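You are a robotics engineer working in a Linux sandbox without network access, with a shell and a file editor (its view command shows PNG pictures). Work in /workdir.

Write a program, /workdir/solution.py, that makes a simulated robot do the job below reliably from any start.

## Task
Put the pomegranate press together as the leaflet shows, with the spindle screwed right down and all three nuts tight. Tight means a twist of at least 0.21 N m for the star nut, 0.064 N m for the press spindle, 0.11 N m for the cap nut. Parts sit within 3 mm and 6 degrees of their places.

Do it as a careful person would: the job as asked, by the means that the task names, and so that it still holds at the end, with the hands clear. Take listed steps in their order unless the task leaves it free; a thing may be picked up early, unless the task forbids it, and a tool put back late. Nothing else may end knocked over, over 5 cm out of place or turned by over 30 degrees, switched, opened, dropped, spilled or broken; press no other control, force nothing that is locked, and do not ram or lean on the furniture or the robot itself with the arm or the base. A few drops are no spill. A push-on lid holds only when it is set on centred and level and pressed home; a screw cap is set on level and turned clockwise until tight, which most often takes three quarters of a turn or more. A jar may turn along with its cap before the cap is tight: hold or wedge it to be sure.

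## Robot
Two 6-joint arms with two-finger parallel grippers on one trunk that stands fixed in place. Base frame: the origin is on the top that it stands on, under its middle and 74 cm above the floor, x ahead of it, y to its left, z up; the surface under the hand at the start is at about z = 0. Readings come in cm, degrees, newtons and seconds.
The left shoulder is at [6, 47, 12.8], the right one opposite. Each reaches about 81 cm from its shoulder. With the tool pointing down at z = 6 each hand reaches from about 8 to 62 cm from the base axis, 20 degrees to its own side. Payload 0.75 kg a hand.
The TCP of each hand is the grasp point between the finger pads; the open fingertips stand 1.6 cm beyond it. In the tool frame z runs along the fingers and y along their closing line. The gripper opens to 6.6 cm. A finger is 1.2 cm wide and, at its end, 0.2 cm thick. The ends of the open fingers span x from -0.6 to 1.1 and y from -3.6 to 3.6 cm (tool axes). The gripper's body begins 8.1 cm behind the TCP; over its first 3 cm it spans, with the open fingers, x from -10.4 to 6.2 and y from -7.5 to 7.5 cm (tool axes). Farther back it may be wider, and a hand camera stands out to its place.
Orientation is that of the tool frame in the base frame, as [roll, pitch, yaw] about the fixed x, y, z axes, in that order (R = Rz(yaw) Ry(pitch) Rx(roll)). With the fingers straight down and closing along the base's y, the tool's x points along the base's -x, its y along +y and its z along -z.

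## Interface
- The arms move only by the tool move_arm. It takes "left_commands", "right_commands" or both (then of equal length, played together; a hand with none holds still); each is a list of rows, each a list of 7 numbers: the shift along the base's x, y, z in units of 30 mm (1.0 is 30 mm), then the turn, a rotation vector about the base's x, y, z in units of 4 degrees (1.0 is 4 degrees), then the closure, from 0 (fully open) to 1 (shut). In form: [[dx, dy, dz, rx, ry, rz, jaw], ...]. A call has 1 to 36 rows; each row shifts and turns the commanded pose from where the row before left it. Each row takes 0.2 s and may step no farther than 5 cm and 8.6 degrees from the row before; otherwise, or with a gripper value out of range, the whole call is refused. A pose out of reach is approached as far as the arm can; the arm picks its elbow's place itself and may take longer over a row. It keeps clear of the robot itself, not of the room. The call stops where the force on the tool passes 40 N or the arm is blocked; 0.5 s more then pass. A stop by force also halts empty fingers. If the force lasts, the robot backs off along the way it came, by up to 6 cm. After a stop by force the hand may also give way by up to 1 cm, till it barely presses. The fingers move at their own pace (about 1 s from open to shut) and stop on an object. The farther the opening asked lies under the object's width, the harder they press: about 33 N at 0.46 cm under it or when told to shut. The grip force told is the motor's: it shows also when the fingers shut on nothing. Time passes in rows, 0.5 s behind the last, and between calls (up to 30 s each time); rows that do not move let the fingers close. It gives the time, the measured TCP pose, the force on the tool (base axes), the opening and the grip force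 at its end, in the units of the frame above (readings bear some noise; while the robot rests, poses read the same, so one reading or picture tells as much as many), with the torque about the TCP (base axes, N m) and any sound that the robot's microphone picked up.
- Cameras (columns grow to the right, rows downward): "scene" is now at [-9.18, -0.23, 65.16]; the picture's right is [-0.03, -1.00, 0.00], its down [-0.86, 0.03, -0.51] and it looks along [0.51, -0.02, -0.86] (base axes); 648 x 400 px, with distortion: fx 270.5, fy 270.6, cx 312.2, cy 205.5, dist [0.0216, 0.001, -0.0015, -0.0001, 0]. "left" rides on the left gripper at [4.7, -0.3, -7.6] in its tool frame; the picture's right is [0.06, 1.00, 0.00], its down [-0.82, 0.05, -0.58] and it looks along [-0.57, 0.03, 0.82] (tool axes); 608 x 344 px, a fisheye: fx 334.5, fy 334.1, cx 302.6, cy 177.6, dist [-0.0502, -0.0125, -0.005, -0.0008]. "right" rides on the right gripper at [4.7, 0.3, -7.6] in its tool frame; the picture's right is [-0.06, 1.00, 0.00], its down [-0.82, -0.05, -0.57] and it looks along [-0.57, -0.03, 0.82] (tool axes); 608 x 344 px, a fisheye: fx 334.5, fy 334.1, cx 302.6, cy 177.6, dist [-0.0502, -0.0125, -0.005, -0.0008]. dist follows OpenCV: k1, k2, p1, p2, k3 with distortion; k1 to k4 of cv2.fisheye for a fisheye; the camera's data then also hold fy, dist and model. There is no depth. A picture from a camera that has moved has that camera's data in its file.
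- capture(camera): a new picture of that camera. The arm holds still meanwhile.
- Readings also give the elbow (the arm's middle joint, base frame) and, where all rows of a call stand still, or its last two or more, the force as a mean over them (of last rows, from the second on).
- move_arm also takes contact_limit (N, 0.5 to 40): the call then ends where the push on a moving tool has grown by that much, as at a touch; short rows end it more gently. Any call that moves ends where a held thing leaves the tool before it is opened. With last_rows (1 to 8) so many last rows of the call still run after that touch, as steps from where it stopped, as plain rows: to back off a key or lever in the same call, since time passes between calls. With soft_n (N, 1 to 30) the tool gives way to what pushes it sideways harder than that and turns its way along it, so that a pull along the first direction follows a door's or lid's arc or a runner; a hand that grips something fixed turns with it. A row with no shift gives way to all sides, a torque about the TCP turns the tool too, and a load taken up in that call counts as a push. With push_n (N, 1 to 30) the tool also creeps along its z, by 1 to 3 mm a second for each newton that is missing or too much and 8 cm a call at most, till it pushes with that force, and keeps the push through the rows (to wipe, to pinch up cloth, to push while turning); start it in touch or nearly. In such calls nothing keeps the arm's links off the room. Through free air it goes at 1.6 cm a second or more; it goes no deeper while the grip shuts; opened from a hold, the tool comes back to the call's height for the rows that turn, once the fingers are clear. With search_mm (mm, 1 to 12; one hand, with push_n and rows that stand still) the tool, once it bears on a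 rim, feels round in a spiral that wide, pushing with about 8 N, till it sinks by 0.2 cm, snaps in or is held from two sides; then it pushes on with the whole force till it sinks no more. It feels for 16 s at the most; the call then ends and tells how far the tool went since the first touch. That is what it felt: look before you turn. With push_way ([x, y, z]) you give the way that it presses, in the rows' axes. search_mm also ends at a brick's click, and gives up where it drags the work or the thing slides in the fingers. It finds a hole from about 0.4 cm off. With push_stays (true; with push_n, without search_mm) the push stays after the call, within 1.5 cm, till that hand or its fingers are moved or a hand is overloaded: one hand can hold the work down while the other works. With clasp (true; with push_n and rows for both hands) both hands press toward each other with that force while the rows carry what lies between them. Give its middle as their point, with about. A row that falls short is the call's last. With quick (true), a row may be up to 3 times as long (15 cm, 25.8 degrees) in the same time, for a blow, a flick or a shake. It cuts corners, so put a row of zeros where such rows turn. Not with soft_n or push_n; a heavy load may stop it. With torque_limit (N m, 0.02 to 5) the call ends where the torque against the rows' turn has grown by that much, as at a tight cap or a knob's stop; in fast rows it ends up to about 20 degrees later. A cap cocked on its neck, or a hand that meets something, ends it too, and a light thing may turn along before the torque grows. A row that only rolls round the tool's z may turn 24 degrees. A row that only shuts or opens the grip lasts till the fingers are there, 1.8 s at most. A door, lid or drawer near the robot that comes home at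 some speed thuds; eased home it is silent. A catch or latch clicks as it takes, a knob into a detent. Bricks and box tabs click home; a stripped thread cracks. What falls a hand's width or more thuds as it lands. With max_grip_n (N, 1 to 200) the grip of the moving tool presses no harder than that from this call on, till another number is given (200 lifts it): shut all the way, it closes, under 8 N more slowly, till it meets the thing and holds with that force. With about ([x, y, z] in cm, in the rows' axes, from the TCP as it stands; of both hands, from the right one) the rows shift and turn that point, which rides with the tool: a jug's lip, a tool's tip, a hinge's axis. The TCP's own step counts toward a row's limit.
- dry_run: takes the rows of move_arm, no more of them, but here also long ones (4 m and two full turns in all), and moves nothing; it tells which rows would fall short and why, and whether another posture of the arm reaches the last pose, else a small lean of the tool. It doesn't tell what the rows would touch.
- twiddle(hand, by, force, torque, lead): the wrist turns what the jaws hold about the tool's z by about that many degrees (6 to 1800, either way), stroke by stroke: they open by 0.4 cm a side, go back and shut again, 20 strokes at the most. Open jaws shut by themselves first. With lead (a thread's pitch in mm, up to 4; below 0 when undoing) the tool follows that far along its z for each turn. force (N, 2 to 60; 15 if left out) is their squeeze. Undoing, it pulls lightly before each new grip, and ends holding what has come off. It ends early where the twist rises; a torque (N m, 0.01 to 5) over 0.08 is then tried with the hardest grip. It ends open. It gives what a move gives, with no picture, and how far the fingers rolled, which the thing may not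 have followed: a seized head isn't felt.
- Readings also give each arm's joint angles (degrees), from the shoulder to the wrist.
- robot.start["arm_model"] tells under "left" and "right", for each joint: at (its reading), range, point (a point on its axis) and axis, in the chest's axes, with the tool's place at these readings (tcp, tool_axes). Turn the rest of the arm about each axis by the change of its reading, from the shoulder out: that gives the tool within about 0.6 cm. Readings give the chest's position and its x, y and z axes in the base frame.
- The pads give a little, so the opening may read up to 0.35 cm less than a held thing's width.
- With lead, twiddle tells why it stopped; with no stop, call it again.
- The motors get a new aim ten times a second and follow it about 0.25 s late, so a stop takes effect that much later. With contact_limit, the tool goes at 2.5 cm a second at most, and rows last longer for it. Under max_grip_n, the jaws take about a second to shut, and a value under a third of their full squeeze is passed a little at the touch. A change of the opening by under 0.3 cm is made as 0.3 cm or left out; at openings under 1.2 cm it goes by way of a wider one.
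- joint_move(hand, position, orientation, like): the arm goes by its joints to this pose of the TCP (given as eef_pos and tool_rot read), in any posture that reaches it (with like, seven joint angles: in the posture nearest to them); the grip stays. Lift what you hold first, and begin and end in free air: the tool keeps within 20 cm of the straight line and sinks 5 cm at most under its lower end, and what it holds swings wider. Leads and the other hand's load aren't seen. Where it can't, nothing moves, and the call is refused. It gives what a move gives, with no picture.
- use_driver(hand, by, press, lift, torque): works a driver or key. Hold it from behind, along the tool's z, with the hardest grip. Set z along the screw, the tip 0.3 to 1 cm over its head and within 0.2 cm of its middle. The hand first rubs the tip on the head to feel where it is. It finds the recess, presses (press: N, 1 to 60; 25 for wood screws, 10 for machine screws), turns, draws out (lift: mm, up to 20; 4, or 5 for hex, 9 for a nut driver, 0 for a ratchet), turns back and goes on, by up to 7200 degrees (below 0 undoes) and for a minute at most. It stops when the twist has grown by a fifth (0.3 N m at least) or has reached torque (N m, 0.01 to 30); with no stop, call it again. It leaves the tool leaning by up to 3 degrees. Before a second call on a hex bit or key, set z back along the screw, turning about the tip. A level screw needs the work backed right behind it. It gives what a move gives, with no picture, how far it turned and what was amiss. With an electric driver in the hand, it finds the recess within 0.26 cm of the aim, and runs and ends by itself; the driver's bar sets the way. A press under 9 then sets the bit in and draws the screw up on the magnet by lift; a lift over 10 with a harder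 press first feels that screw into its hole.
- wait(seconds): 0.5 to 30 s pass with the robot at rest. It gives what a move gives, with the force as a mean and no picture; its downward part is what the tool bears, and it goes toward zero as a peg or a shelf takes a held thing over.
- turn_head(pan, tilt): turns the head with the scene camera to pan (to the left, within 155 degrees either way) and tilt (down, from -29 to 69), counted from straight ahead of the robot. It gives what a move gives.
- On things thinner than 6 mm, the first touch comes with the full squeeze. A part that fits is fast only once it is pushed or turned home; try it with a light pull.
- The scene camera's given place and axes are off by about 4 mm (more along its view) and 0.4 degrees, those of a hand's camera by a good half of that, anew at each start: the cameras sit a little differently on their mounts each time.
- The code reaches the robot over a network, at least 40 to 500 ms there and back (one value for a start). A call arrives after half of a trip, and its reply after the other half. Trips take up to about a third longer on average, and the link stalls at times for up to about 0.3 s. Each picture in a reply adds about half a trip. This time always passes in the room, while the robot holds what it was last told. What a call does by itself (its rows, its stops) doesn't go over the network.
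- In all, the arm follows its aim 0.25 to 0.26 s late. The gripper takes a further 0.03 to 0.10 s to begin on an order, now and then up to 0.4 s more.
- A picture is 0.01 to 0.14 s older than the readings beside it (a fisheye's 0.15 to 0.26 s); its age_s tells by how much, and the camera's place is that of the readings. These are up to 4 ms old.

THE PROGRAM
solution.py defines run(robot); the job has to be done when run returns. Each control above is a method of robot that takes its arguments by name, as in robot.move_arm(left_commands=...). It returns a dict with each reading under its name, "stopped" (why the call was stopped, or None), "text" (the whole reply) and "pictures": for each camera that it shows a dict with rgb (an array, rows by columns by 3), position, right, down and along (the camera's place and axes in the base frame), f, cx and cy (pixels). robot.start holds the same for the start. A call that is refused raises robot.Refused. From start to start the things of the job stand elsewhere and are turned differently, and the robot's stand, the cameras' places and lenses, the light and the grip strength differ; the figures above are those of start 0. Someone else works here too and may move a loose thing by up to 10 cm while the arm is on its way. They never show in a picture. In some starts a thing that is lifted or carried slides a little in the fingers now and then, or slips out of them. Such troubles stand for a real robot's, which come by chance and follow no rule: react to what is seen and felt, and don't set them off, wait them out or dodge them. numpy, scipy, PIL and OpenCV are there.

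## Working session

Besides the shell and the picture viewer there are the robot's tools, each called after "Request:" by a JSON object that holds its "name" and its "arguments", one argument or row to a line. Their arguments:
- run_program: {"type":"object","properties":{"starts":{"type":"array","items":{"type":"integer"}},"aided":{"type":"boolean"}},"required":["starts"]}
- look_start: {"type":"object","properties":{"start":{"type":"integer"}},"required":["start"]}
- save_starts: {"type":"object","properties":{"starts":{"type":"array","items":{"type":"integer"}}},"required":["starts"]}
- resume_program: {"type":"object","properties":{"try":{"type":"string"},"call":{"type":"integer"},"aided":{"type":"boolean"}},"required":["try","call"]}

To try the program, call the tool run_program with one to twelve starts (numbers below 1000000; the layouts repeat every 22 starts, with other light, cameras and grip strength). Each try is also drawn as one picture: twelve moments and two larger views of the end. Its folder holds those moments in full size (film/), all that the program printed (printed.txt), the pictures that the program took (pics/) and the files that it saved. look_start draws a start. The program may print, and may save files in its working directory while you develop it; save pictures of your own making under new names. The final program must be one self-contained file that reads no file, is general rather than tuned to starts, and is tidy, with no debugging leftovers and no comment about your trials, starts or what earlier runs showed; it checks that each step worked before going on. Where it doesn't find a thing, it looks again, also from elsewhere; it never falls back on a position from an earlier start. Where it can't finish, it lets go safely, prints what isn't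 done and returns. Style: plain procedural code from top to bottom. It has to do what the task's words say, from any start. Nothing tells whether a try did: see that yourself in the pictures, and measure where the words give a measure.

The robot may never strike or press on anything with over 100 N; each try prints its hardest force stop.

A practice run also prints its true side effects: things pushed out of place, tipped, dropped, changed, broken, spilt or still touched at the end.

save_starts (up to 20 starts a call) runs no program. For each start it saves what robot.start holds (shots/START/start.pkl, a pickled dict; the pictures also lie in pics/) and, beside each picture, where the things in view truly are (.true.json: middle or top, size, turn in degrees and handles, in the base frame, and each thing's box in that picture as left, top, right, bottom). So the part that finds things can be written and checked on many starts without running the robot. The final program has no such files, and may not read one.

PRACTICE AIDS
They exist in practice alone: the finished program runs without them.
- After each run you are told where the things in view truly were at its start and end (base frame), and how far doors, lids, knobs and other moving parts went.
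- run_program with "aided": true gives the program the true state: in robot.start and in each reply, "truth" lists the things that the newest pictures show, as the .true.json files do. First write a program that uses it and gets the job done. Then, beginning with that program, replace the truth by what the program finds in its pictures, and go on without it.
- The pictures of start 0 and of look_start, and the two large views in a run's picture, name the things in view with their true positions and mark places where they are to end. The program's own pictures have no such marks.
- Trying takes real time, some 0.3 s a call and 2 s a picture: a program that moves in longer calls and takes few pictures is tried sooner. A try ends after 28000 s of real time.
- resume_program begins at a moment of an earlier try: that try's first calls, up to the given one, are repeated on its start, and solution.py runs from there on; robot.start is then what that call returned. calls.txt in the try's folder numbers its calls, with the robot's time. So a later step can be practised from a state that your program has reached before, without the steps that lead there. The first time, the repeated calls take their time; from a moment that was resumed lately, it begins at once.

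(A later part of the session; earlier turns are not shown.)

```bash
cd /workdir && cat src/k_put.py
```

```text
from j_take import *
# ---------------------------------------------------------------- putting parts on

GOOD_MATCH, POOR_MATCH = 0.3, 0.15
WITH_PLAY = ("cup", "catcher", "disc", "basket", "plunger")
HIDES_BASE = ("pan", "bar", "spindle")
HELD_TURNS = {"pan": (0, -3.5, 3.5), "basket": (0, -3.5, 3.5), "grip": (0, -7, 7, 15), "spindle": (0, -22, 22, 45)}
EASILY_TIPPED = ("pan", "plunger", "washer", "star", "spindle")
WIDER_SWINGS = (0.22, 0.33, 0.45)
AIMS = [(0, 0, 0), (0, 0, 0)] + [(*xy, 0.8 * (-1) ** k) for k, xy in enumerate(circle(0.19, 6)[[0, 3, 2, 5, 4, 1]])]


def measure_held(job, arm, view, touched=False, solids=()):
    """Fits the held part to a picture. It may sit as before, have slid a little or have swung between the pads."""
    thing, hold, solids = arm.load, arm.load.parent, list(solids)
    start, found, swings, flips = hold.T, [], thing.spec.width < 1, touched and thing.kind == "washer"
    spread = np.array((0.15, 0.12, 0.2, 2, 3, 5) if swings else (0.12, 0.08, 0.2, 1, 3 if flips else 0.7, 20))
    guesses = [(1, start)] + [(0.8, start @ pose(UP * slid)) for slid in (-0.3, -0.6, -0.9, 0.3, 0.6, 0.9)]
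    nods = range(-60, 61, 10) if flips else (4, -4, 9, -9, 15, -15) * (swings or touched)
    guesses += [(0.85 if flips else 0.75, start @ nod(swing)) for swing in nods]
    turns = HELD_TURNS.get(thing.kind, (0,))
    for weight, T in guesses:
        for turn, (reaches, leeway) in itertools.product(turns, (((2, 2), 0.15), ((6, 3, 2), 0.5))):
            hold.prior, hold.T, hold.sigma = T @ spin(turn), T @ spin(turn), spread * leeway
            fit([(view, [thing], solids)], reaches)
            match = agreement(view, [thing], solids)
            found.append((match * weight * np.exp(-norm(as_six(inv(T) @ hold.T) / spread) ** 2 / 16), match, hold.T))
        if best_of(found)[1] > 0.85 * max(thing.held_match, GOOD_MATCH) and not flips:
            break
    for swing in (0, -12, 12, -25, 25):
        if best_of(found)[1] < 0.24:
            hold.prior, hold.T, hold.sigma = start @ nod(swing), start @ nod(swing), np.array((0.4, 0.1, 0.4, 3, 3, 8))
            match = search(view, hold, [thing], solids, 1.0, turns)
            found.append((match * (0.5 if swing else 0.65), match, hold.T))
    _, match, hold.T = best_of(found)
    hold.sigma = np.zeros(6)
    draw(view, [thing], solids, f'{thing.name} {match:.2f}')  #DBG
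    print('   held', round(match, 2), len(found), as_six(inv(start) @ hold.T))  #DBG
    return match


def aim_view(view, thing):
    """For a part with one guide, the edges near that guide count most."""
    view.focus = None if thing is None or is_keyed(thing) else apply(thing.holder.T, (*thing.seat[:2], thing.spec.entry))


def measure_base(job, arm, view, radius):
    """Fits the base, with the parts on it, to a picture. Where it fits badly, it may have been pushed aside."""
    base, found = job.things["base"], []
    start = flat(*base.T[:2, 3], 0, yaw_of(base.T))
    tries = [(radius, (0,), 0.5, 1)] if radius < 0.3 else [(radius, range(-6, 7, 3), 3, 1), (3.0, range(-18, 19, 3), 6, 0.85)]
    aim_view(view, arm.load)
    for reach, turns, turn, weight in tries:
        parts = [frame(part.T, (*[0.12 if part.kind in WITH_PLAY else 0.05] * 2, 0.05, 0, 0, 0.5 * is_keyed(part)), base, part.shape)
                 for part in with_parts(job, base)[1:]]
        base.prior = base.T = start
        base.sigma = np.array([reach, reach, 0.12, 0.25, 0.25, turn])
        match = search(view, base, [base] + parts, [arm.load] if arm.load else [], reach, turns)
        found.append((match * weight * (weight == 1 or match > GOOD_MATCH), match, base.T))
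        if match > GOOD_MATCH or tilt_of(world(view.camera)) < 125:
            break
    _, match, base.T = best_of(found)
    base.sigma, view.focus = np.zeros(6), None
    return match


def lined_up(arm, aim=(0, 0, 0)):
    """The tool's pose that has the held part on its seat, with the least turn from how it is now."""
    thing = arm.load
    return thing.holder.T @ flat(*np.add(thing.seat, (*aim[:2], 0)), turn_on_seat(thing) + aim[2]) @ inv(in_hand(arm))


def height_over(arm, T):
    """How far the held part is above the place that it has with the tool at T."""
    return -miss(arm, T, in_hand(arm)[:3, 3])[2]


def wiggle(job, arm, start, end, radius, twist=0.0):
    """Goes from one pose to another close by while the wrist swings the held part round in a rosette."""
    point, t = in_hand(arm)[:3, 3], np.linspace(0, 1, 64 if radius > 0.2 else 18 if arm.load.kind == "pan" else 32)
    swing, angle = radius * np.sin(np.pi * t) ** 0.7, 0.74 * np.arange(len(t))
    offsets = np.c_[swing * np.cos(angle), swing * np.sin(angle), twist * np.sin(4 * np.pi * t)]
    J = np.array([-miss(arm, hand_pose(arm), point, arm.q + 0.1 * np.eye(6)[j])[[0, 1, 5]] for j in (3, 4, 5)]).T / 0.1
    path = arm.q + np.linspace(fine_step(arm, start, point), fine_step(arm, end, point), len(t))
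    path[:, 3:] += np.clip(np.linalg.solve(J, offsets.T).T, -20, 20)
    follow(job, arm, list(path), free=False)


def lower(job, arm, T, height, swings, enough=0.0):
    """Takes the held part down to a height over its place, swinging it round where it catches. False if it stays caught."""
    for radius in swings:
        if radius:
            twist = 7 * radius * (arm.load.kind in ("pan", "bar", "grip"))
            wiggle(job, arm, raised(T, height_over(arm, T) - 0.05), raised(T, height), radius, twist)
        else:
            slide(job, arm, raised(T, height), 0.4, free=False)
        print('   down', round(height, 2), radius, round(height_over(arm, T), 2), miss(arm, T, in_hand(arm)[:3, 3])[:2], job.reply[arm.side + '_force'])  #DBG
        if height_over(arm, T) < max(enough, max(height, -0.05) + (0.33 if 0 < radius < 0.2 else 0.45)):
            return True
    return False


def carry_over(job, arm, wrist=None):
    """Brings the held part over its seat, if asked with the wrist's roll near some angle."""
    thing = arm.load
    choices = [(score - (0 if wrist is None else abs(motor_angles(arm, T)[5] - wrist) / 60), T)
               for score, T in seat_choices(job, arm, thing, inv(in_hand(arm))) if score > -0.2]
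    room = surroundings(job, arm)
    for _, T in sorted(choices, key=lambda choice: -choice[0])[:6]:
        if plan(arm, room, raised(T, thing.hover), 0.9):
            return travel(job, arm, raised(T, thing.hover))
    raise Trouble(f"the {thing.name} can't be brought to its place")


def look_past_load(job, arm, view):
    """A picture from a little aside, where more of the base and its parts show beside the held part."""
    here, room = hand_pose(arm), surroundings(job, arm)
    bodies = [job.things["bar"]] * 3 * job.things["bar"].done + with_parts(job, arm.load.holder)
    choices = []
    for shift in lattice((-12, 12), (-12, 12), (-6 * arm.load.lying, 0), 3):
        if ease(arm, room, [shifted(here, shift)]) > 1.8:
            moved = [frame(shifted(world(body), -shift), shape=body.shape) for body in bodies if body.kind not in WITH_PLAY]
            shown = sum(len(visible_edges(view, body, [arm.load]).index) for body in moved)
            choices.append((np.log(shown + 20) - 0.025 * norm(shift), shifted(here, shift)))
    if choices:
        approach(job, arm, best_of(choices)[1])
    return hand_view(job, arm)


def line_up(job, arm, aim, touched):
    """Brings the held part just over its guide, off by the aim (x, y, turn). Gives the tool's pose at the seat."""
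    thing = arm.load
    view = hand_view(job, arm)
    if measure_held(job, arm, view, touched) < POOR_MATCH or tilt_of(world(thing)) > 28:
        raise Trouble(f"the {thing.name} does not sit in the fingers as it should")
    base = 0 if thing.kind in HIDES_BASE else measure_base(job, arm, view, 0.8)
    for _ in range(2):
        if base < 0.2:
            view = look_past_load(job, arm, view)
            base = measure_base(job, arm, view, 0.8)
    print('  line up', round(base, 2), as_six(thing.parent.T))  #DBG
    if base < 0.2:
        raise Trouble(f"the place of the {thing.name} is not seen as it should be")
    if norm(miss(arm, lined_up(arm))[:2]) > 1:
        approach(job, arm, raised(lined_up(arm), thing.hover))
    slide(job, arm, raised(lined_up(arm), thing.depth + 0.6), 0.5)
    view = hand_view(job, arm)
    thing.held_match = measure_held(job, arm, view)
    if not is_keyed(thing):
        measure_base(job, arm, view, 0.25)
    debug_truth(job, arm)  #DBG
    T = lined_up(arm, aim)
    settle(job, arm, raised(T, thing.depth + 0.3), in_hand(arm)[:3, 3])
    return T


def stages(thing, down_to):
    """Heights over the seat by which the part is lowered, each with the swing that eases it past an edge there."""
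    last, steps = down_to - 0.3, [(thing.depth - 0.7, 0.13)]
    if thing.spec.entry == ROD_TOP:
        steps += [(THREAD_END + 0.3 - thing.seat[2], 0), (THREAD_END - 0.6 - thing.seat[2], 0.16)]
    steps += [(height, 0) for height in np.arange(steps[-1][0] - 1.6, last + 0.5, -1.6)]
    steps = [step for step in steps if step[0] > last + 0.05]
    return steps + [(last, 0 if steps else 0.13)]


def is_threaded(job, arm):
    """A part that has missed its guide tips or slides between the pads instead of going down."""
    thing = arm.load
    match = measure_held(job, arm, hand_view(job, arm), True, with_parts(job, thing.holder))
    T = inv(thing.holder.T) @ world(thing)
    ends = apply(T, [(x * is_keyed(thing), 0, 0) for x in RODS])[:, 2]
    print('   threaded', round(match, 2), ends - thing.spec.entry, round(tilt_of(T), 1), truly(job, thing))  #DBG
    sunk = thing.spec.entry - ends.max() > (0.45 if thing.kind == "washer" else 0.25)
    level = tilt_of(T) < (5 if is_keyed(thing) else 25 if thing.kind == "washer" else 9)
    return sunk and level and match > 0.4 * thing.held_match and arm.gap > 0.8 * arm.load_gap


def go_down(job, arm, T, down_to):
    """Lowers the part from just over its guide. False if it has missed the guide or stays caught."""
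    thing = arm.load
    for count, (height, swing) in enumerate(stages(thing, down_to)):
        if count:
            wider = WIDER_SWINGS[:1] if thing.kind == "washer" else WIDER_SWINGS
        else:
            wider = () if thing.kind in EASILY_TIPPED else WIDER_SWINGS[:2]
        if not lower(job, arm, T, height, (swing, *wider), 0 if count else (down_to + thing.depth) / 2):
            return False
        if count < 2 and thing.kind in HIDES_BASE + ("washer", "star") and not is_threaded(job, arm):
            return False
    return True


def enter(job, arm, down_to):
    """Threads the held part onto its guide and lowers it to this height over its seat. Gives the seated pose."""
    thing = arm.load
    for attempt, aim in enumerate(AIMS):
        T = line_up(job, arm, aim, attempt > 0)
        if go_down(job, arm, T, down_to):
            return T
        rise(job, arm, thing.hover - height_over(arm, T))
    raise Trouble(f"the {thing.name} does not go into its place")


def centre_on_seat(job, arm, T):
    """Holds a part that has play on its seat just over the middle of that play."""
    point = in_hand(arm)[:3, 3]
    slide(job, arm, raised(T, min(height_over(arm, T), 0.3) + 0.2))
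    view = hand_view(job, arm)
    measure_held(job, arm, view, solids=with_parts(job, arm.load.holder))
    measure_base(job, arm, view, 0.25)
    debug_truth(job, arm)  #DBG
    goal = shifted(T, (apply(lined_up(arm), point) - apply(T, point)) * (1, 1, 0))
    settle(job, arm, raised(goal, height_over(arm, T)), point, 0.04)
    print('   centred', miss(arm, goal, point), (goal - T)[:2, 3])  #DBG


def twist_of(job, arm):
    """The torque against turning clockwise."""
    return -float(np.dot(job.reply[arm.side + "_ft_torque"], hand_pose(arm)[:3, 2]))


def find_square(job, arm):
    """Lowers the grip onto the spindle's square and turns it there till it drops over it."""
    T = enter(job, arm, 1.5)
    slide(job, arm, raised(T, 0.6), 0.4, free=False)
    top = max(height_over(arm, T), 1.15)
    for _ in range(27):
        if height_over(arm, T) < top - 0.3 or twist_of(job, arm) > 0.16:
            break
        before, T = T, T @ in_hand(arm) @ spin(-7) @ inv(in_hand(arm))
        wiggle(job, arm, raised(before, top - 0.6), raised(T, top - 0.7), 0.11)
        print('   keying', round(top, 2), round(height_over(arm, T), 2), round(miss(arm, T)[5], 1), round(twist_of(job, arm), 2))  #DBG
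    if not lower(job, arm, lined_up(arm) @ spin(-1), -0.3, (0, *WIDER_SWINGS)):
        raise Trouble("the grip does not go over the square")
    return T


def put_on(job, arm):
    """Puts the held part on the base and lets go of it."""
    thing = arm.load
    if thing.kind == "grip":
        carry_over(job, arm, wrist=-60)
        T = find_square(job, arm)
    else:
        carry_over(job, arm)
        T = enter(job, arm, thing.spec.slack)
    if thing.kind in WITH_PLAY:
        centre_on_seat(job, arm, T)
    else:
        relax(job, arm)
    put_on_seat(thing)
    arm.load = None
    set_gap(job, arm, min(thing.spec.opening, thing.spec.width + 1.4))
    rise(job, arm, 3)


def shows_plunger(view, plunger, others):
    """The plunger's edges are faint, but its black is easily told from the white disc under it."""
    points = apply(world(plunger), np.c_[np.r_[circle(0.5, 8), circle(1.8, 16)], [5.8] * 8 + [0.45] * 16])
    pixels = pixels_of(view, points)
    pixels = pixels[shows(view, pixels) & unhidden(view, points, others + [plunger])]
    return len(pixels) > 3 and np.median(sample(tints(view), pixels)[:, 0]) < -0.7


def measure_seated(job, arm, thing):
    """Fits the base and a part on it to a new picture. Gives the part's match and its pose on the base."""
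    view, found = hand_view(job, arm), []
    thing.parent = None
    if measure_base(job, arm, view, 0.4) > POOR_MATCH:
        for height in (0, 0.6, 1.2):
            body = frame(raised(flat(*thing.seat, yaw_of(thing.T)), height), parent=thing.holder, shape=thing.shape)
            body.name = thing.name  #DBG
            body.sigma = np.array([0.1, 0.1, 0.4, 1, 1, 0 if thing.kind in ROUND else 10])
            others = [other for other in with_parts(job, thing.holder) if other is not thing]
            match = search(view, body, [body], others, 0.4, ANY_TURN.get(thing.kind, (0,)))
            if thing.kind == "plunger":
                match += 0.1 if shows_plunger(view, body, others) else -0.1
            found.append((match * (1 if height <= thing.spec.slack else 0.8), body.T))
    thing.parent = thing.holder
    print('  seated', *[f'{m:.2f}@{T[2, 3] - thing.seat[2]:.2f}' for m, T in found], best_of(found + [(0, thing.T)])[1][:2, 3] - thing.seat[:2], truly(job, thing))  #DBG
    return best_of(found + [(0, thing.T)])


def check_seated(job, arm, thing):
    """Makes sure, if need be from several sides, that the part is on its seat. If it is not, it counts as loose again."""
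    looks, turn = [], yaw_of(thing.T)
    for side in (None, 0, 70, -70):
        if side is not None:
            middle = middle_of(thing.shape, world(thing))
            bring_camera(job, arm, middle, 18, tool_pose(middle, bearing(middle - SHOULDER[arm.side]) + side))
        match, T = measure_seated(job, arm, thing)
        height = T[2, 3] - thing.seat[2]
        in_place = -0.6 < height < thing.spec.slack + 0.55 and tilt_of(T) < 4
        in_place &= norm(T[:2, 3] - thing.seat[:2]) < 0.45 and not (is_keyed(thing) and abs(wrap(yaw_of(T) - turn)) > 5)
        looks.append((match, T))
        if in_place and match > 0.23:
            thing.T = flat(*thing.seat, turn if is_keyed(thing) else yaw_of(T))
            thing.T = raised(thing.T, max(height, 0) * (thing.kind in THREADS))
            return
    match, T = best_of(looks)
    thing.T, thing.parent, thing.seen = thing.holder.T @ T, None, match > 0.22
    thing.measured, thing.fallen, thing.done = thing.seen, may_lie_askew(thing) and not thing.seen, False
    raise Trouble(f"the {thing.name} is not on its seat")


# ---------------------------------------------------------------- screwing

STROKE = 150.0
THREADS = {"star": Record(tight=0.21, height=1.85), "spindle": Record(tight=0.064, height=5.8),
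           "cap": Record(tight=0.11, height=2.0)}


def upright_over(arm, thing, xy):
    """The tool's pose for turning a screwed part whose axis is at xy on the base."""
    point = (*xy, thing.seat[2] + THREADS[thing.kind].height)
    poses = [thing.holder.T @ tool_pose(point, azimuth) for azimuth in (90, -90)]
    poses = [(-abs(q[5]), T) for T in poses for q in [motor_angles(arm, T)] if within_limits(q)]
    if not poses:
        raise Trouble(f"the {thing.name} is out of reach")
    return best_of(poses)[1]


def straddle(job, arm, thing):
    """Puts the open fingers round a screwed part, with the wrist's axis on the part's. Gives its height over its seat."""
    set_gap(job, arm, thing.spec.width + 1.5)
    approach(job, arm, raised(upright_over(arm, thing, thing.seat[:2]), 3.5))
    if not arm.aim_known:
        regain_aim(job, arm)
    heights = []
    for height in (1.0, 0.0):
        match, T = measure_seated(job, arm, thing)
        trusted = match > 0.2 and norm(T[:2, 3] - thing.seat[:2]) < 0.35
        goal = raised(upright_over(arm, thing, T[:2, 3] if trusted else thing.seat[:2]), height)
        slide(job, arm, goal, 0.5)
        settle(job, arm, goal, (0, 0, 0.7), 0.05 + 0.1 * height)
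        heights += [T[2, 3] - thing.seat[2]] * bool(trusted)
    relax(job, arm)
    return min(heights, default=0.0)


def run_down(job, arm, thing):
    """Turns the part in long strokes till it meets its seat. The light grip slips there before the base can turn."""
    spec = thing.spec
    for _ in range(11):
        roll(job, arm, -STROKE - arm.q[5])
        close_on(job, arm, thing, spec, 15 / spec.width)
        free = roll(job, arm, STROKE - arm.q[5], torque_limit=0.06)
        print('   stroke', round(arm.q[5]), arm.gap, round(twist_of(job, arm), 2), job.reply[arm.side + '_force'], job.reply[arm.side + '_finger_force'])  #DBG
        set_gap(job, arm, spec.width + 1.1)
        if not free:
            break


def tighten(job, arm, thing, wanted):
    """Turns on in small steps with a hard grip, bearing down so that the base stays put. Gives the twist reached."""
    close_on(job, arm, thing, thing.spec, 200)
    follow(job, arm, [motor_angles(arm, raised(hand_pose(arm), -0.5))], free=False)
    twists, reached = [0.0, 0.0], 0.0
    for step in range(16):
        roll(job, arm, 3)
        twists.append(twist_of(job, arm))
        reached = max(reached, np.mean(twists[-3:]))
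        if reached >= wanted or (step > 8 and reached < 0.08):
            break
    print('   tighten', round(reached, 2), np.array(twists[2:]), arm.gap, job.reply[arm.side + '_force'], job.reply[arm.side + '_finger_force'])  #DBG
    relax(job, arm)
    set_gap(job, arm, thing.spec.width + 1.5)
    return reached


def screw_down(job, arm, thing):
    """Screws a part that rests on its thread right down. The twist aimed at allows for the wrist's own friction."""
    tight, twist, snug = THREADS[thing.kind].tight, 0.0, False
    for _ in range(10):
        height = straddle(job, arm, thing)
        snug = snug and height < 0.4
        if snug:
            twist = tighten(job, arm, thing, tight + 0.1)
        else:
            run_down(job, arm, thing)
        rise(job, arm, 3.5)
        snug = not snug or twist > 0.1
        if twist > tight + 0.075:
            thing.T = flat(*thing.seat, yaw_of(thing.T))
            measure_seated(job, arm, thing)  #DBG
            return
    raise Trouble(f"the {thing.name} does not get tight")
```

```bash
cd /workdir && cat v/mh.py; cat q40.py; cat src/l_move.py
```

```text
def measure_held(job, arm, view, touched=False, solids=()):
    """Fits the held part to a picture. It may sit as before, have slid a little or have swung between the pads."""
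    thing, hold, solids = arm.load, arm.load.parent, list(solids)
    start, found, swings, flips = hold.T, [], thing.spec.width < 1, touched and thing.kind == "washer"
    spread = np.array((0.15, 0.12, 0.2, 2, 3, 5) if swings else (0.12, 0.08, 0.2, 1, 3 if flips else 0.7, 20))
    turns = HELD_TURNS.get(thing.kind, (0,))

    def weigh(weight, T, turns):
        for turn, (reaches, leeway) in itertools.product(turns, (((2, 2), 0.15), ((6, 3, 2), 0.5))):
            hold.prior, hold.T, hold.sigma = T @ spin(turn), T @ spin(turn), spread * leeway
            fit([(view, [thing], solids)], reaches)
            match = agreement(view, [thing], solids)
            found.append((match * weight * np.exp(-norm(as_six(inv(T) @ hold.T) / spread) ** 2 / 16), match, hold.T))

    guesses = [(1, start)]
    guesses += [(DW, start @ pose(R=rot((-np.sign(thing.T[1, 3]) * droop, 0, 0)))) for droop in DR if swings]
    guesses += [(0.8, start @ pose(UP * slid)) for slid in (-0.3, -0.6, -0.9, 0.3, 0.6, 0.9)]
    nods = range(-60, 61, 10) if flips else (4, -4, 9, -9, 15, -15) * (swings or touched)
    guesses += [(0.85 if flips else 0.75, start @ nod(swing)) for swing in nods]
    for weight, T in guesses:
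        weigh(weight, T, turns)
        if best_of(found)[1] > 0.85 * max(thing.held_match, GOOD_MATCH) and not flips:
            break
    for swing in (0, -12, 12, -25, 25):
        if best_of(found)[1] < 0.24:
            hold.prior, hold.T, hold.sigma = start @ nod(swing), start @ nod(swing), np.array((0.4, 0.1, 0.4, 3, 3, 8))
            match = search(view, hold, [thing], solids, 1.0, turns)
            found.append((match * (0.5 if swing else 0.65), match, hold.T))
    if thing.kind == "pan":
        worth, match, T = best_of(found)
        for turn in (-9, -6, -3, 3, 6, 9):
            weigh(TW * worth / max(match, 0.01), T @ thing.T @ spin(turn) @ inv(thing.T), (0,))
    _, match, hold.T = best_of(found)
    hold.sigma = np.zeros(6)
    return match
exec(open('rp.py').read())
import io,contextlib,os,time
def draw(*a): pass
if len(sys.argv)>3: exec(open(sys.argv[3]).read())
k=sys.argv[2]; R=[]
C='v/pan_cases.pkl' if k=='pan' else f'v/{k}_cases.pkl'
if not os.path.exists(C):
    cases=[]
    for d in sorted(glob.glob('runs/03[0247]_*')):
        run=(int(d[5:8]),int(d.split('start')[1])); L=open(d+'/log.txt').read(); marks={m[0]:int(m[1]) for m in re.findall(r'== (.*?) call \d+ shot (\d+)',L)}
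        if k not in marks: continue
        held=[]
        for i in range(marks[STEPS[STEPS.index(k)-1]],marks[k]):
            s=pickle.load(open(d+f'/shots/{i:03d}.pkl','rb')); job=thaw(s['job']); arm=job.arms['right']; th=job.things[k]
            if arm.load is th and s['cam']=='right' and is_over_seat(th): held.append((i,world(th)[2,3]))
        first=held[0][0]; second=next(i for i,z in held[1:] if z<held[0][1]-1)
        cases.append((run,first,second))
    pickle.dump(cases,open(C,'wb'))
for run,a,b in pickle.load(open(C,'rb'))[eval(sys.argv[1])]:
    t0=time.time()
    with contextlib.redirect_stdout(io.StringIO()):
        job,v,s=shot(run,a); arm=job.arms['right']; m1=measure_held(job,arm,v); H=arm.load.parent.T
        job,v,s=shot(run,b); arm=job.arms['right']; th=arm.load; th.parent.T=H; m2=measure_held(job,arm,v)
    P,est=nearest_true(job,th)
    if P is None: continue
    o=[o for o in s['truth'] if NAMES.get(o['name'])==th.kind][0]; B=job.robot.known['base']
    mid=apply(est,(0,-1.58 if k=='pan' else 0,th.shape.corners[:,2].max()/2))-apply(inv(B),o['centre'])
    r=[*mid,tilt_of(est)-o['tilt'],wrap(yaw_of(est)-yaw_of(P),180)]; R.append(r)
    if abs(r[2])>.25 or abs(r[3])>1.8 or abs(r[4])>1.8 or norm(r[:2])>.25: print(run,round(m1,2),round(m2,2),np.array(r),o['tilt'],f'{time.time()-t0:.0f}s',flush=True)
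print(len(R),'rms',np.sqrt(np.mean(np.square(R),0)))
from k_put import *
# ---------------------------------------------------------------- moving things on the table


def free_places(job, things, places, margin):
    """Those of the places (moves of the things) that keep this far from all else, with the room that is left."""
    others = [other for other in job.things.values() if other.seen and not any(other is thing for thing in things)
              and not any(other is arm.load for arm in job.arms.values())]
    posts = np.array(ROBOT_POSTS + job.clutter + [post for other in others for post in posts_of(other)])
    own = np.array([post for thing in things for post in posts_of(thing)])
    found = []
    for move in places:
        xy = apply(move, own[:, :3] * (1, 1, 0))[:, :2]
        gap = (norm(xy[:, None] - posts[:, :2]) - posts[:, 2] - own[:, 2:3]).min()
        gap = min(gap, (xy[:, 1] - own[:, 2]).min() - job.edge)
        if gap > margin:
            found.append((gap, move))
    return found


def table_places(job, thing, arms):
    """Free places on the table for the part, those that suit these arms best first."""
    rest = LOOKS[thing.kind].rest if thing.lying else np.eye(4)
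    model = frame(rest, shape=thing.shape)
    turns = range(0, 360, 30) if tilt_of(rest) > 45 or is_keyed(thing) else (0,)
    moves = [flat(x, y, 0, turn) for x in np.arange(10, 46, 1.5) for y in np.arange(-48, 19, 1.5) for turn in turns]
    strain = lambda T: max(abs(norm((T[:3, 3] - SHOULDER[arm.side])[:2]) - 36) - 3 * (arm.side == "left") for arm in arms)
    thing.seen = False
    places = free_places(job, [model], [move for move in moves if strain(move) < 30], 1.0)
    thing.seen = True
    places = [move @ rest for gap, move in sorted(places, key=lambda place: strain(place[1]) - 2.5 * min(place[0], 4))]
    return places[:12] + places[12:300:7]


def put_grasp(thing, grasp):
    """A washer is let go with the fingertips on the table, however it sits between them."""
    spec = PARTS["loose washer"]
    return grasp_pose(spec, spec.grips[0], 0) if thing.kind == "washer" else grasp


def put_choice(job, arm, thing, grasp, place):
    """The best way to stand the part at a place with this grasp: (ease, the part's pose)."""
    room, grasp = surroundings(job, arm, [thing], thing.spec.opening, load=False), put_grasp(thing, grasp)
    poses = [place @ spin(turn) for turn in range(0, 360, 360 if is_keyed(thing) else 15 if thing.lying else 30)]
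    return best_of([(ease(arm, room, [raised(T @ grasp, h) for h in (0, 3, 7)]), T) for T in poses])


def leans_to_move(thing):
    """Leans of the tool against the part's axis. One that has tipped over is taken so that it can be stood up."""
    if thing.lying and tilt_of(LOOKS[thing.kind].rest) > 45:
        return 90, -90, 70, -70, 110, -110, 130, -130, 50, -50
    if tilt_of(thing.T) > 25:
        return [sign * (tilt_of(thing.T) / 2 + more) for more in (0, 6, -6, 14, -14) for sign in (1, -1)]
    return 0, 10, 20, -10, 30, -20, 40, -30


def choose_handover(job, giver, thing, spec):
    """A pose for the giver to take the part, and a place on the table from which the right arm can put it on."""
    taker, leans = job.arms["right"], leans_to_move(thing)
    picks = [(*best_of(pick_choices(job, giver, thing, spec, grasp_pose(spec, grip, lean), thing.T)), rank)
             for rank, lean in enumerate(leans) for grip in spec.grips]
    picks = sorted([(score * 0.9 ** rank, T) for score, T, rank in picks if score > 0], key=lambda pick: -pick[0])[:12]
    choices = []
    for place in table_places(job, thing, [giver, taker]) if picks else []:
        ways = [(min(score, put), T, there) for score, T in picks
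                for put, there in [put_choice(job, giver, thing, inv(thing.T) @ T, place)]]
        score, T, there = best_of(ways)
        if score > 0:
            choices.append((min(score, choose_grasp(job, taker, thing, there)[0]), (spec, T, there)))
            if choices[-1][0] > 2.2 - 0.05 * len(choices):
                break
    return best_of(choices)


def set_down(job, arm, place):
    """Stands the held part on the table at this pose and lets go of it."""
    thing = arm.load
    travel(job, arm, raised(place @ put_grasp(thing, inv(in_hand(arm))), 4))
    measure_held(job, arm, hand_view(job, arm), True)
    goal = place @ put_grasp(thing, inv(in_hand(arm)))
    settle(job, arm, raised(goal, 1.2), tolerance=0.3)
    slide(job, arm, raised(goal, -0.35), 0.3, free=False)
    relax(job, arm)
    thing.T, thing.parent, arm.load = shifted(place, (world(thing) - place)[:3, 3] * (1, 1, 0)), None, None
    set_gap(job, arm, thing.spec.opening)
    rise(job, arm, 3)


def base_strain(T):
    """By how much a base at T is too far off for the right arm to screw its parts on."""
    away = norm(apply(T, [(RODS[0], 0, 0), (RODS[1], 0, 0), (0, 0, 0)])[:, :2] - SHOULDER["right"][:2])
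    return (away - (51.5, 51.5, 48.5)).max()


def towed(T, rod, pull):
    """The pose of a base at T once it is drawn by a rod. It swings round behind that rod like a trailer."""
    for step in [pull / 6] * 6:
        hitch = apply(T, (rod, 0, 0))
        lever = hitch - apply(T, (0, -2.5, 0))
        turn = np.degrees(np.cross(lever, step)[2] / (lever @ lever + 56)) if rod else 0
        T = pose(hitch + step) @ spin(turn) @ pose(-hitch) @ T
    return T


def drag_grasps(job):
    """The opening for a hold that slides the base, and such holds for each rod. The bar, once it is on, counts as rod 0."""
    if is_loose(job.things["bar"]):
        ways = list(itertools.product(((9.5, 35), (9.5, -35), (11, 20), (13, 0)), range(0, 360, 15)))
        return 3.2, {rod: [grasp_pose(PARTS["tube"], (rod, 0, z, azimuth), lean) for (z, lean), azimuth in ways] for rod in RODS}
    ways = itertools.product((0, -3.9, 3.9), (0, 180), (0, 15, -15, 30, -30))
    return 5.2, {0: [grasp_pose(PARTS["bar"], (x, 0, 17.0, azimuth), lean) for x, azimuth, lean in ways]}


def clear_above(T):
    return raised(T, max(22 - T[2, 3], 6))


def choose_drag(job, arm):
    """An opening, a rod, a pose for the tool on it, and a pull that brings the base within easy reach; or None."""
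    base, drags = job.things["base"], []
    opening, grasps = drag_grasps(job)
    for rod, pull in itertools.product(grasps, lattice((-14, 6), (-14, 6), (0, 0), 1)):
        goal = towed(base.T, rod, pull)
        if base_strain(goal) < -0.7:
            for gap, move in free_places(job, with_parts(job, base), [goal @ inv(base.T)], 0.3):
                drags.append((norm((goal - base.T)[:3, 3]) + abs(yaw_of(move)) / 6 - min(gap, 2.5), rod, pull, move))
    room = surroundings(job, arm, [job.things["bar"]] * (0 in grasps), opening)
    far = surroundings(job, arm, with_parts(job, base), opening)
    for _, rod, pull, move in sorted(drags, key=lambda drag: drag[0])[:25]:
        choices = []
        for T in base.T @ grasps[rod]:
            score = ease(arm, room, [T, raised(T, 4), clear_above(T)])
            if score > 0 and ease(arm, far, [shifted(T, pull)]) > 0 and clearance(room, inv(move) @ shifted(T, pull)) > 0.3:
                choices.append((score + abs(T[:3, 1] @ unit(pull)) - 0.2 * T[2, 3], T))
        if choices:
            return opening, rod, best_of(choices)[1], pull
    return None


def draw_base_near(job, arm, leeway):
    """Slides the base nearer where it stands too far off by more than the leeway."""
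    base = job.things["base"]
    for _ in range(3):
        drag = base_strain(base.T) > leeway and choose_drag(job, arm)
        if not drag:
            return
        opening, rod, T, pull = drag
        grasp = inv(base.T) @ T
        set_gap(job, arm, opening)
        travel(job, arm, clear_above(T))
        if measure_base(job, arm, hand_view(job, arm), 0.7) < POOR_MATCH:
            raise Trouble("the base is not where it was seen")
        T = base.T @ grasp
        slide(job, arm, T, 0.6)
        settle(job, arm, T, tolerance=0.15)
        set_gap(job, arm, 0)
        slide(job, arm, shifted(T, pull + 0.5 * unit(pull)), 0.2)
        relax(job, arm)
        print('  dragged', rod, pull, as_six(base.T)[[0, 1, 5]], end=' ')  #DBG
        base.T = towed(base.T, rod, (hand_pose(arm) - T)[:3, 3] * (1, 1, 0))
        set_gap(job, arm, opening)
        rise(job, arm, (clear_above(T) - T)[2, 3])
        print(as_six(base.T)[[0, 1, 5]], end=' ')  #DBG
        match = follow_base(job, hand_view(job, arm), 2.5, range(-20, 21, 4))
        print(round(match, 2), as_six(base.T)[[0, 1, 5]], base_strain(base.T))  #DBG
        if match < 0.25:
            raise Trouble("the base is not where it was drawn")
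```

```bash
cd /workdir && cat src/d_fit.py; cat ghost.py | head -80; cat both.sh; cat build.py
```

```text
from b_solid import *
# ---------------------------------------------------------------- fitting shapes to pictures

GAMMA = 2.2
FOCUS_RANGE = 5.5


def frame(T, sigma=(0, 0, 0, 0, 0, 0), parent=None, shape=None):
    """A rigid frame on its parent. A fit may move it by about sigma (cm and degrees, in its own axes)."""
    return Record(T=T.copy(), prior=T.copy(), sigma=np.array(sigma, float), parent=parent, shape=shape,
                  covariance=None)


def world(f):
    return f.T if f.parent is None else world(f.parent) @ f.T


def chain(f):
    return [] if f is None else [f] + chain(f.parent)


def make_view(picture, camera):
    """A picture prepared for edge search, taken from the frame camera."""
    rgb = picture["rgb"].astype(np.float32)
    light = cv2.GaussianBlur((rgb + 6) ** GAMMA, (0, 0), 0.7)
    return Record(lens=lens_of(picture), rgb=rgb, light=light, camera=camera, mask=None, focus=None)


def pixels_of(view, points):
    return project(view.lens, apply(inv(world(view.camera)), points))


def unhidden(view, points, solids, slack=0.07):
    eye = world(view.camera)[:3, 3]
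    rays = points - eye
    free = np.ones(len(points), bool)
    limit = 1 - slack / norm(rays)
    for solid in solids:
        back = inv(world(solid))
        free &= first_hit(solid.shape, apply(back, eye), rays @ back[:3, :3].T) > limit
    return free


def visible_edges(view, body, solids):
    """The edges of a body that this view shows: own points, pixels and normals in the picture.

    Where the view has a focus, edges count the less the farther they are from it."""
    T = world(body)
    points, tangents = edges_seen_from(body.shape, apply(inv(T), world(view.camera)[:3, 3]))
    placed = apply(T, points)
    pixels = pixels_of(view, placed)
    along = pixels_of(view, placed + 0.01 * tangents @ T[:3, :3].T) - pixels
    scale = view.lens.f[0] / norm(placed - world(view.camera)[:3, 3])
    keep = in_picture(view.lens, pixels) & (norm(along) > 0.0015 * scale)
    if view.mask is not None:
        keep &= sample(view.mask, pixels) < 0.05
    if view.focus is not None:
        keep &= (np.arange(len(points)) * 0.618 % 1) * norm(placed - view.focus) ** 2 < FOCUS_RANGE ** 2
    index = np.flatnonzero(keep)
    index = index[unhidden(view, placed[index], solids)]
    return Record(view=view, body=body, index=index, points=points[index], pixels=pixels[index],
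                  normals=unit(along[index])[:, ::-1] * (1, -1))


def edge_profiles(edges, reach):
    """Strength of the change in colour across each edge, at half-pixel steps along its normal."""
    steps = np.arange(-reach - 1, reach + 1.01, 0.5)
    n = edges.normals[:, None, None]
    grid = (edges.pixels[:, None, None] + n * steps[:, None, None]
            + n[..., ::-1] * (1, -1) * np.array([-1.2, 0, 1.2])[:, None])
    light = sample(edges.view.light, grid).mean(2)
    level = cv2.GaussianBlur(light, (41, 1), 7)[:, 1:-2] if reach > 4 else light.mean(1, keepdims=True)
    strength = norm((light[:, 3:] - light[:, :-3]) * level ** (0.5 / GAMMA - 1)) * 3.3 / GAMMA
    if edges.view.mask is not None:
        strength *= sample(edges.view.mask, grid[:, 1:-2, 1]) < 0.3
    return steps[:-3] + 0.75, strength


def find_edges(edges, reach):
    """Keeps the three best places along each normal where the picture has an edge."""
    steps, s = edge_profiles(edges, reach)
    left, mid, right = s[:, :-2], s[:, 1:-1], s[:, 2:]
    peaks = np.where((mid > left) & (mid >= right), mid, 0)
    order = np.argsort(-peaks * np.exp(-0.5 * (steps[1:-1] / reach) ** 2), axis=1)[:, :3]
    offset = steps[1:-1] + 0.25 * (right - left) / np.maximum(2 * mid - left - right, 1e-3)
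    edges.offsets = np.take_along_axis(offset, order, 1)
    strength = np.take_along_axis(peaks, order, 1)
    edges.trust = np.clip((strength - 1.5) / (strength + 7.0), 0, 1)


def edge_errors(edges, tolerance):
    """Distance of each model edge from the picture's edges (pixels), its weight and its gradient."""
    placed = apply(world(edges.body), edges.points)
    probes = pixels_of(edges.view, placed + 0.01 * np.r_[np.zeros((1, 3)), np.eye(3)][:, None])
    across = ((probes - edges.pixels) * edges.normals).sum(-1)
    errors = across[0][:, None] - edges.offsets
    weights = edges.trust / (1 + (errors / tolerance) ** 2) ** 2
    best = weights.argmax(1)[:, None]
    return (placed, np.take_along_axis(errors, best, 1)[:, 0], np.take_along_axis(weights, best, 1)[:, 0],
            (across[1:] - across[0]).T / 0.01)


def edge_jacobian(edges, placed, gradient, free):
    J = np.zeros((len(placed), 6 * len(free)))
    for k, f in enumerate(free):
        sign = any(f is g for g in chain(edges.body)) - any(f is g for g in chain(edges.view.camera))
        if sign:
            T = world(f)
            J[:, 6 * k:6 * k + 3] = sign * gradient @ T[:3, :3]
            J[:, 6 * k + 3:6 * k + 6] = sign * np.radians(np.cross(placed - T[:3, 3], gradient) @ T[:3, :3])
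    return J


def fit(sights, reaches=(8, 4, 2.5, 2)):
    """Moves the free frames until the bodies' edges lie on the pictures' edges.

    sights is a list of (view, bodies to match, other solids that may hide them).
    """
    free = []
    for view, bodies, _ in sights:
        for f in chain(view.camera) + [g for body in bodies for g in chain(body)]:
            if f.sigma.any() and not any(f is g for g in free):
                free.append(f)
    sigma = np.maximum(np.concatenate([f.sigma for f in free]), 1e-5)
    for reach in reaches:
        found = [visible_edges(view, body, bodies + others) for view, bodies, others in sights for body in bodies]
        found = [edges for edges in found if len(edges.index)]
        for edges in found:
            find_edges(edges, reach)
        for tolerance in reach * np.array([0.7, 0.5, 0.4]):
            H = np.diag(sigma ** -2.0)
            pull = H @ np.concatenate([as_six(inv(f.prior) @ f.T) for f in free])
            for edges in found:
                placed, errors, weights, gradient = edge_errors(edges, tolerance)
                J = edge_jacobian(edges, placed, gradient, free)
                weighted = J.T * weights / tolerance ** 2
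                H += weighted @ J
                pull += weighted @ errors
            for f, step in zip(free, np.linalg.solve(H, -pull).reshape(-1, 6)):
                f.T = f.T @ from_six(step)
    covariance = np.linalg.inv(H)
    for k, f in enumerate(free):
        f.covariance = covariance[6 * k:6 * k + 6, 6 * k:6 * k + 6]


def agreement(view, bodies, solids):
    """How well the bodies' visible edges lie on edges of the picture, from 0 to 1."""
    weights = [np.zeros(3)]
    for body in bodies:
        edges = visible_edges(view, body, bodies + solids)
        if len(edges.index):
            find_edges(edges, 2)
            weights.append(edge_errors(edges, 1.5)[2])
    return float(np.concatenate(weights).mean())
import sys,time,io,contextlib,traceback
exec(open('rp.py').read())
import t4
def upd(arm): arm.hand.T=hand_pose(arm)
ROWS=[0]
def follow(job,arm,path,free=True,**o): arm.q=np.array(path[-1]); upd(arm); ROWS[0]+=len(path)+8; return True
def set_gap(job,arm,gap,force=200): arm.jaw=1-gap/6.6; arm.gap=gap if gap else 3.0; ROWS[0]+=10
def relax(job,arm): ROWS[0]+=5
def regain_aim(job,arm): pass
def roll(job,arm,d,rate=23,**o): arm.q[5]+=d; upd(arm); return 'torque_limit' not in o
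def hand_view(job,arm): ROWS[0]+=10
def look_past_load(*a): pass
def measure_held(*a,**k): return .5
def measure_base(*a): return .5
def close_on(job,arm,thing,spec,force): arm.jaw=1; arm.gap=spec.width; ROWS[0]+=10
def follow_base(*a): return .5
def measure_spindle(job,arm,thing): thing.measured=True
def is_threaded(*a): return True
def measure_loose(*a): ROWS[0]+=10
def measure_seated(job,arm,thing,*a): return .5,flat(*thing.seat,yaw_of(thing.T))
def calibrate_mount(*a): pass
def calibrate_arm(job,arm,*a): arm.calibrated=True
def tighten(*a): return 1
SP=pickle.load(open('v/spindles.pkl','rb'))
for k in (12,16): SP[k]=SP[k]@pose((0,0,4.1))@pose(R=rot((180,0,0)))@pose((0,0,-4.1))
def look_round(job): [park(job,a) for a in job.arms.values()]
def truly(*a): return ''
def debug_truth(*a): pass
def mark(*a): pass
for k in eval(sys.argv[1]) if __name__=='__main__' else []:
    job=thaw(open(f'v/job{k}.pkl','rb').read()); T=t4.truth_all(k); sh=(T['base']-job.things['base'].T)[:3,3]*(1,1,0); job.reply={h+n:[0,0,0] for h in ('left','right') for n in('_force','_ft_torque','_finger_force')}; job.reply['stopped']=None
    for n,th in job.things.items():
        if n=='spindle':
            th.T=shifted(SP[k],-sh); th.seen=True
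        if not th.seen:
            c=[X for m,X in T.items() if m.split()[0]==th.kind]; o=job.things['star 1'].T
            th.T=shifted(flat(*max(c,key=lambda X:norm((X-o)[:3,3]))[:2,3]),-sh); th.seen=True
    map_clutter(job,t4.views(k)[0]); job.wall=wall_foot(t4.views(k)[0],job.edge)-1
    job.arms['right'].calibrated=True; out=[]; ROWS[0]=0; t0=time.time()
    for a in job.arms.values(): a.aim_known=True
    for n in STEPS:
        th=job.cur=job.things[n]; f=io.StringIO(); err=''
        with contextlib.redirect_stdout(f):
            st=frozen(job)
            try: fit_part(job,th)
            except Trouble as e:
                open(f'v/g{k}_{n}.pkl','wb').write(st); open(f'v/g{k}_{n}_end.pkl','wb').write(frozen(job))
                err=f'!!{e} [{traceback.extract_tb(e.__traceback__)[-2].name}]'; th.T=flat(*th.spec.seats[th.number]); th.parent=job.things['base']; th.done=True
                for a in job.arms.values(): a.load=None; a.q=motor_angles(a,tool_pose((27,54*np.sign(SHOULDER[a.side][1]),27),0)); upd(a)
        L=f.getvalue().split('\n'); g=[l.split()[1] for l in L if l.startswith('  grasp')]; h=[l.split()[1][0]+l.split()[2]+l.split()[3][:4] for l in L if l.startswith('  handover')]
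        if h or err or min(map(float,g+['9']))<1: out.append(f"{n} {' '.join(g+h)} {err}")
        if 'dragged' in f.getvalue(): out.append('DRAG')
    print(k,round(time.time()-t0),ROWS[0]//5,out,flush=True)
(OMP_NUM_THREADS=1 python $1 'range(0,11)' $2 > v/a.txt 2>&1 & OMP_NUM_THREADS=1 python $1 'range(11,22)' $2 > v/b.txt 2>&1; wait); cat v/a.txt v/b.txt
import sys,re,glob
def body(final):
    out=[]
    for f in sorted(glob.glob('/workdir/src/[a-w]_*.py')):
        s=open(f).read()
        s=re.sub(r'^from [a-z]_\w+ import \*\n','',s,flags=re.M)
        if 'a_geo' not in f: s=re.sub(r'^from scipy.*\n','',s,flags=re.M)
        if final: s=re.sub(r'^.*#DBG\n','',s,flags=re.M)
        out.append(s.strip('\n'))
    return '\n\n\n'.join(out)+'\n'
if __name__=='__main__':
    if sys.argv[1]=='final': s=body(True)
    else: s=body(False)+'\n'+open('/workdir/src/x_tail.py').read()+'\n'+(open(sys.argv[1]).read() if sys.argv[1]!='dev' else '')
    open('/workdir/solution.py','w').write(s); compile(s,'solution.py','exec')
```

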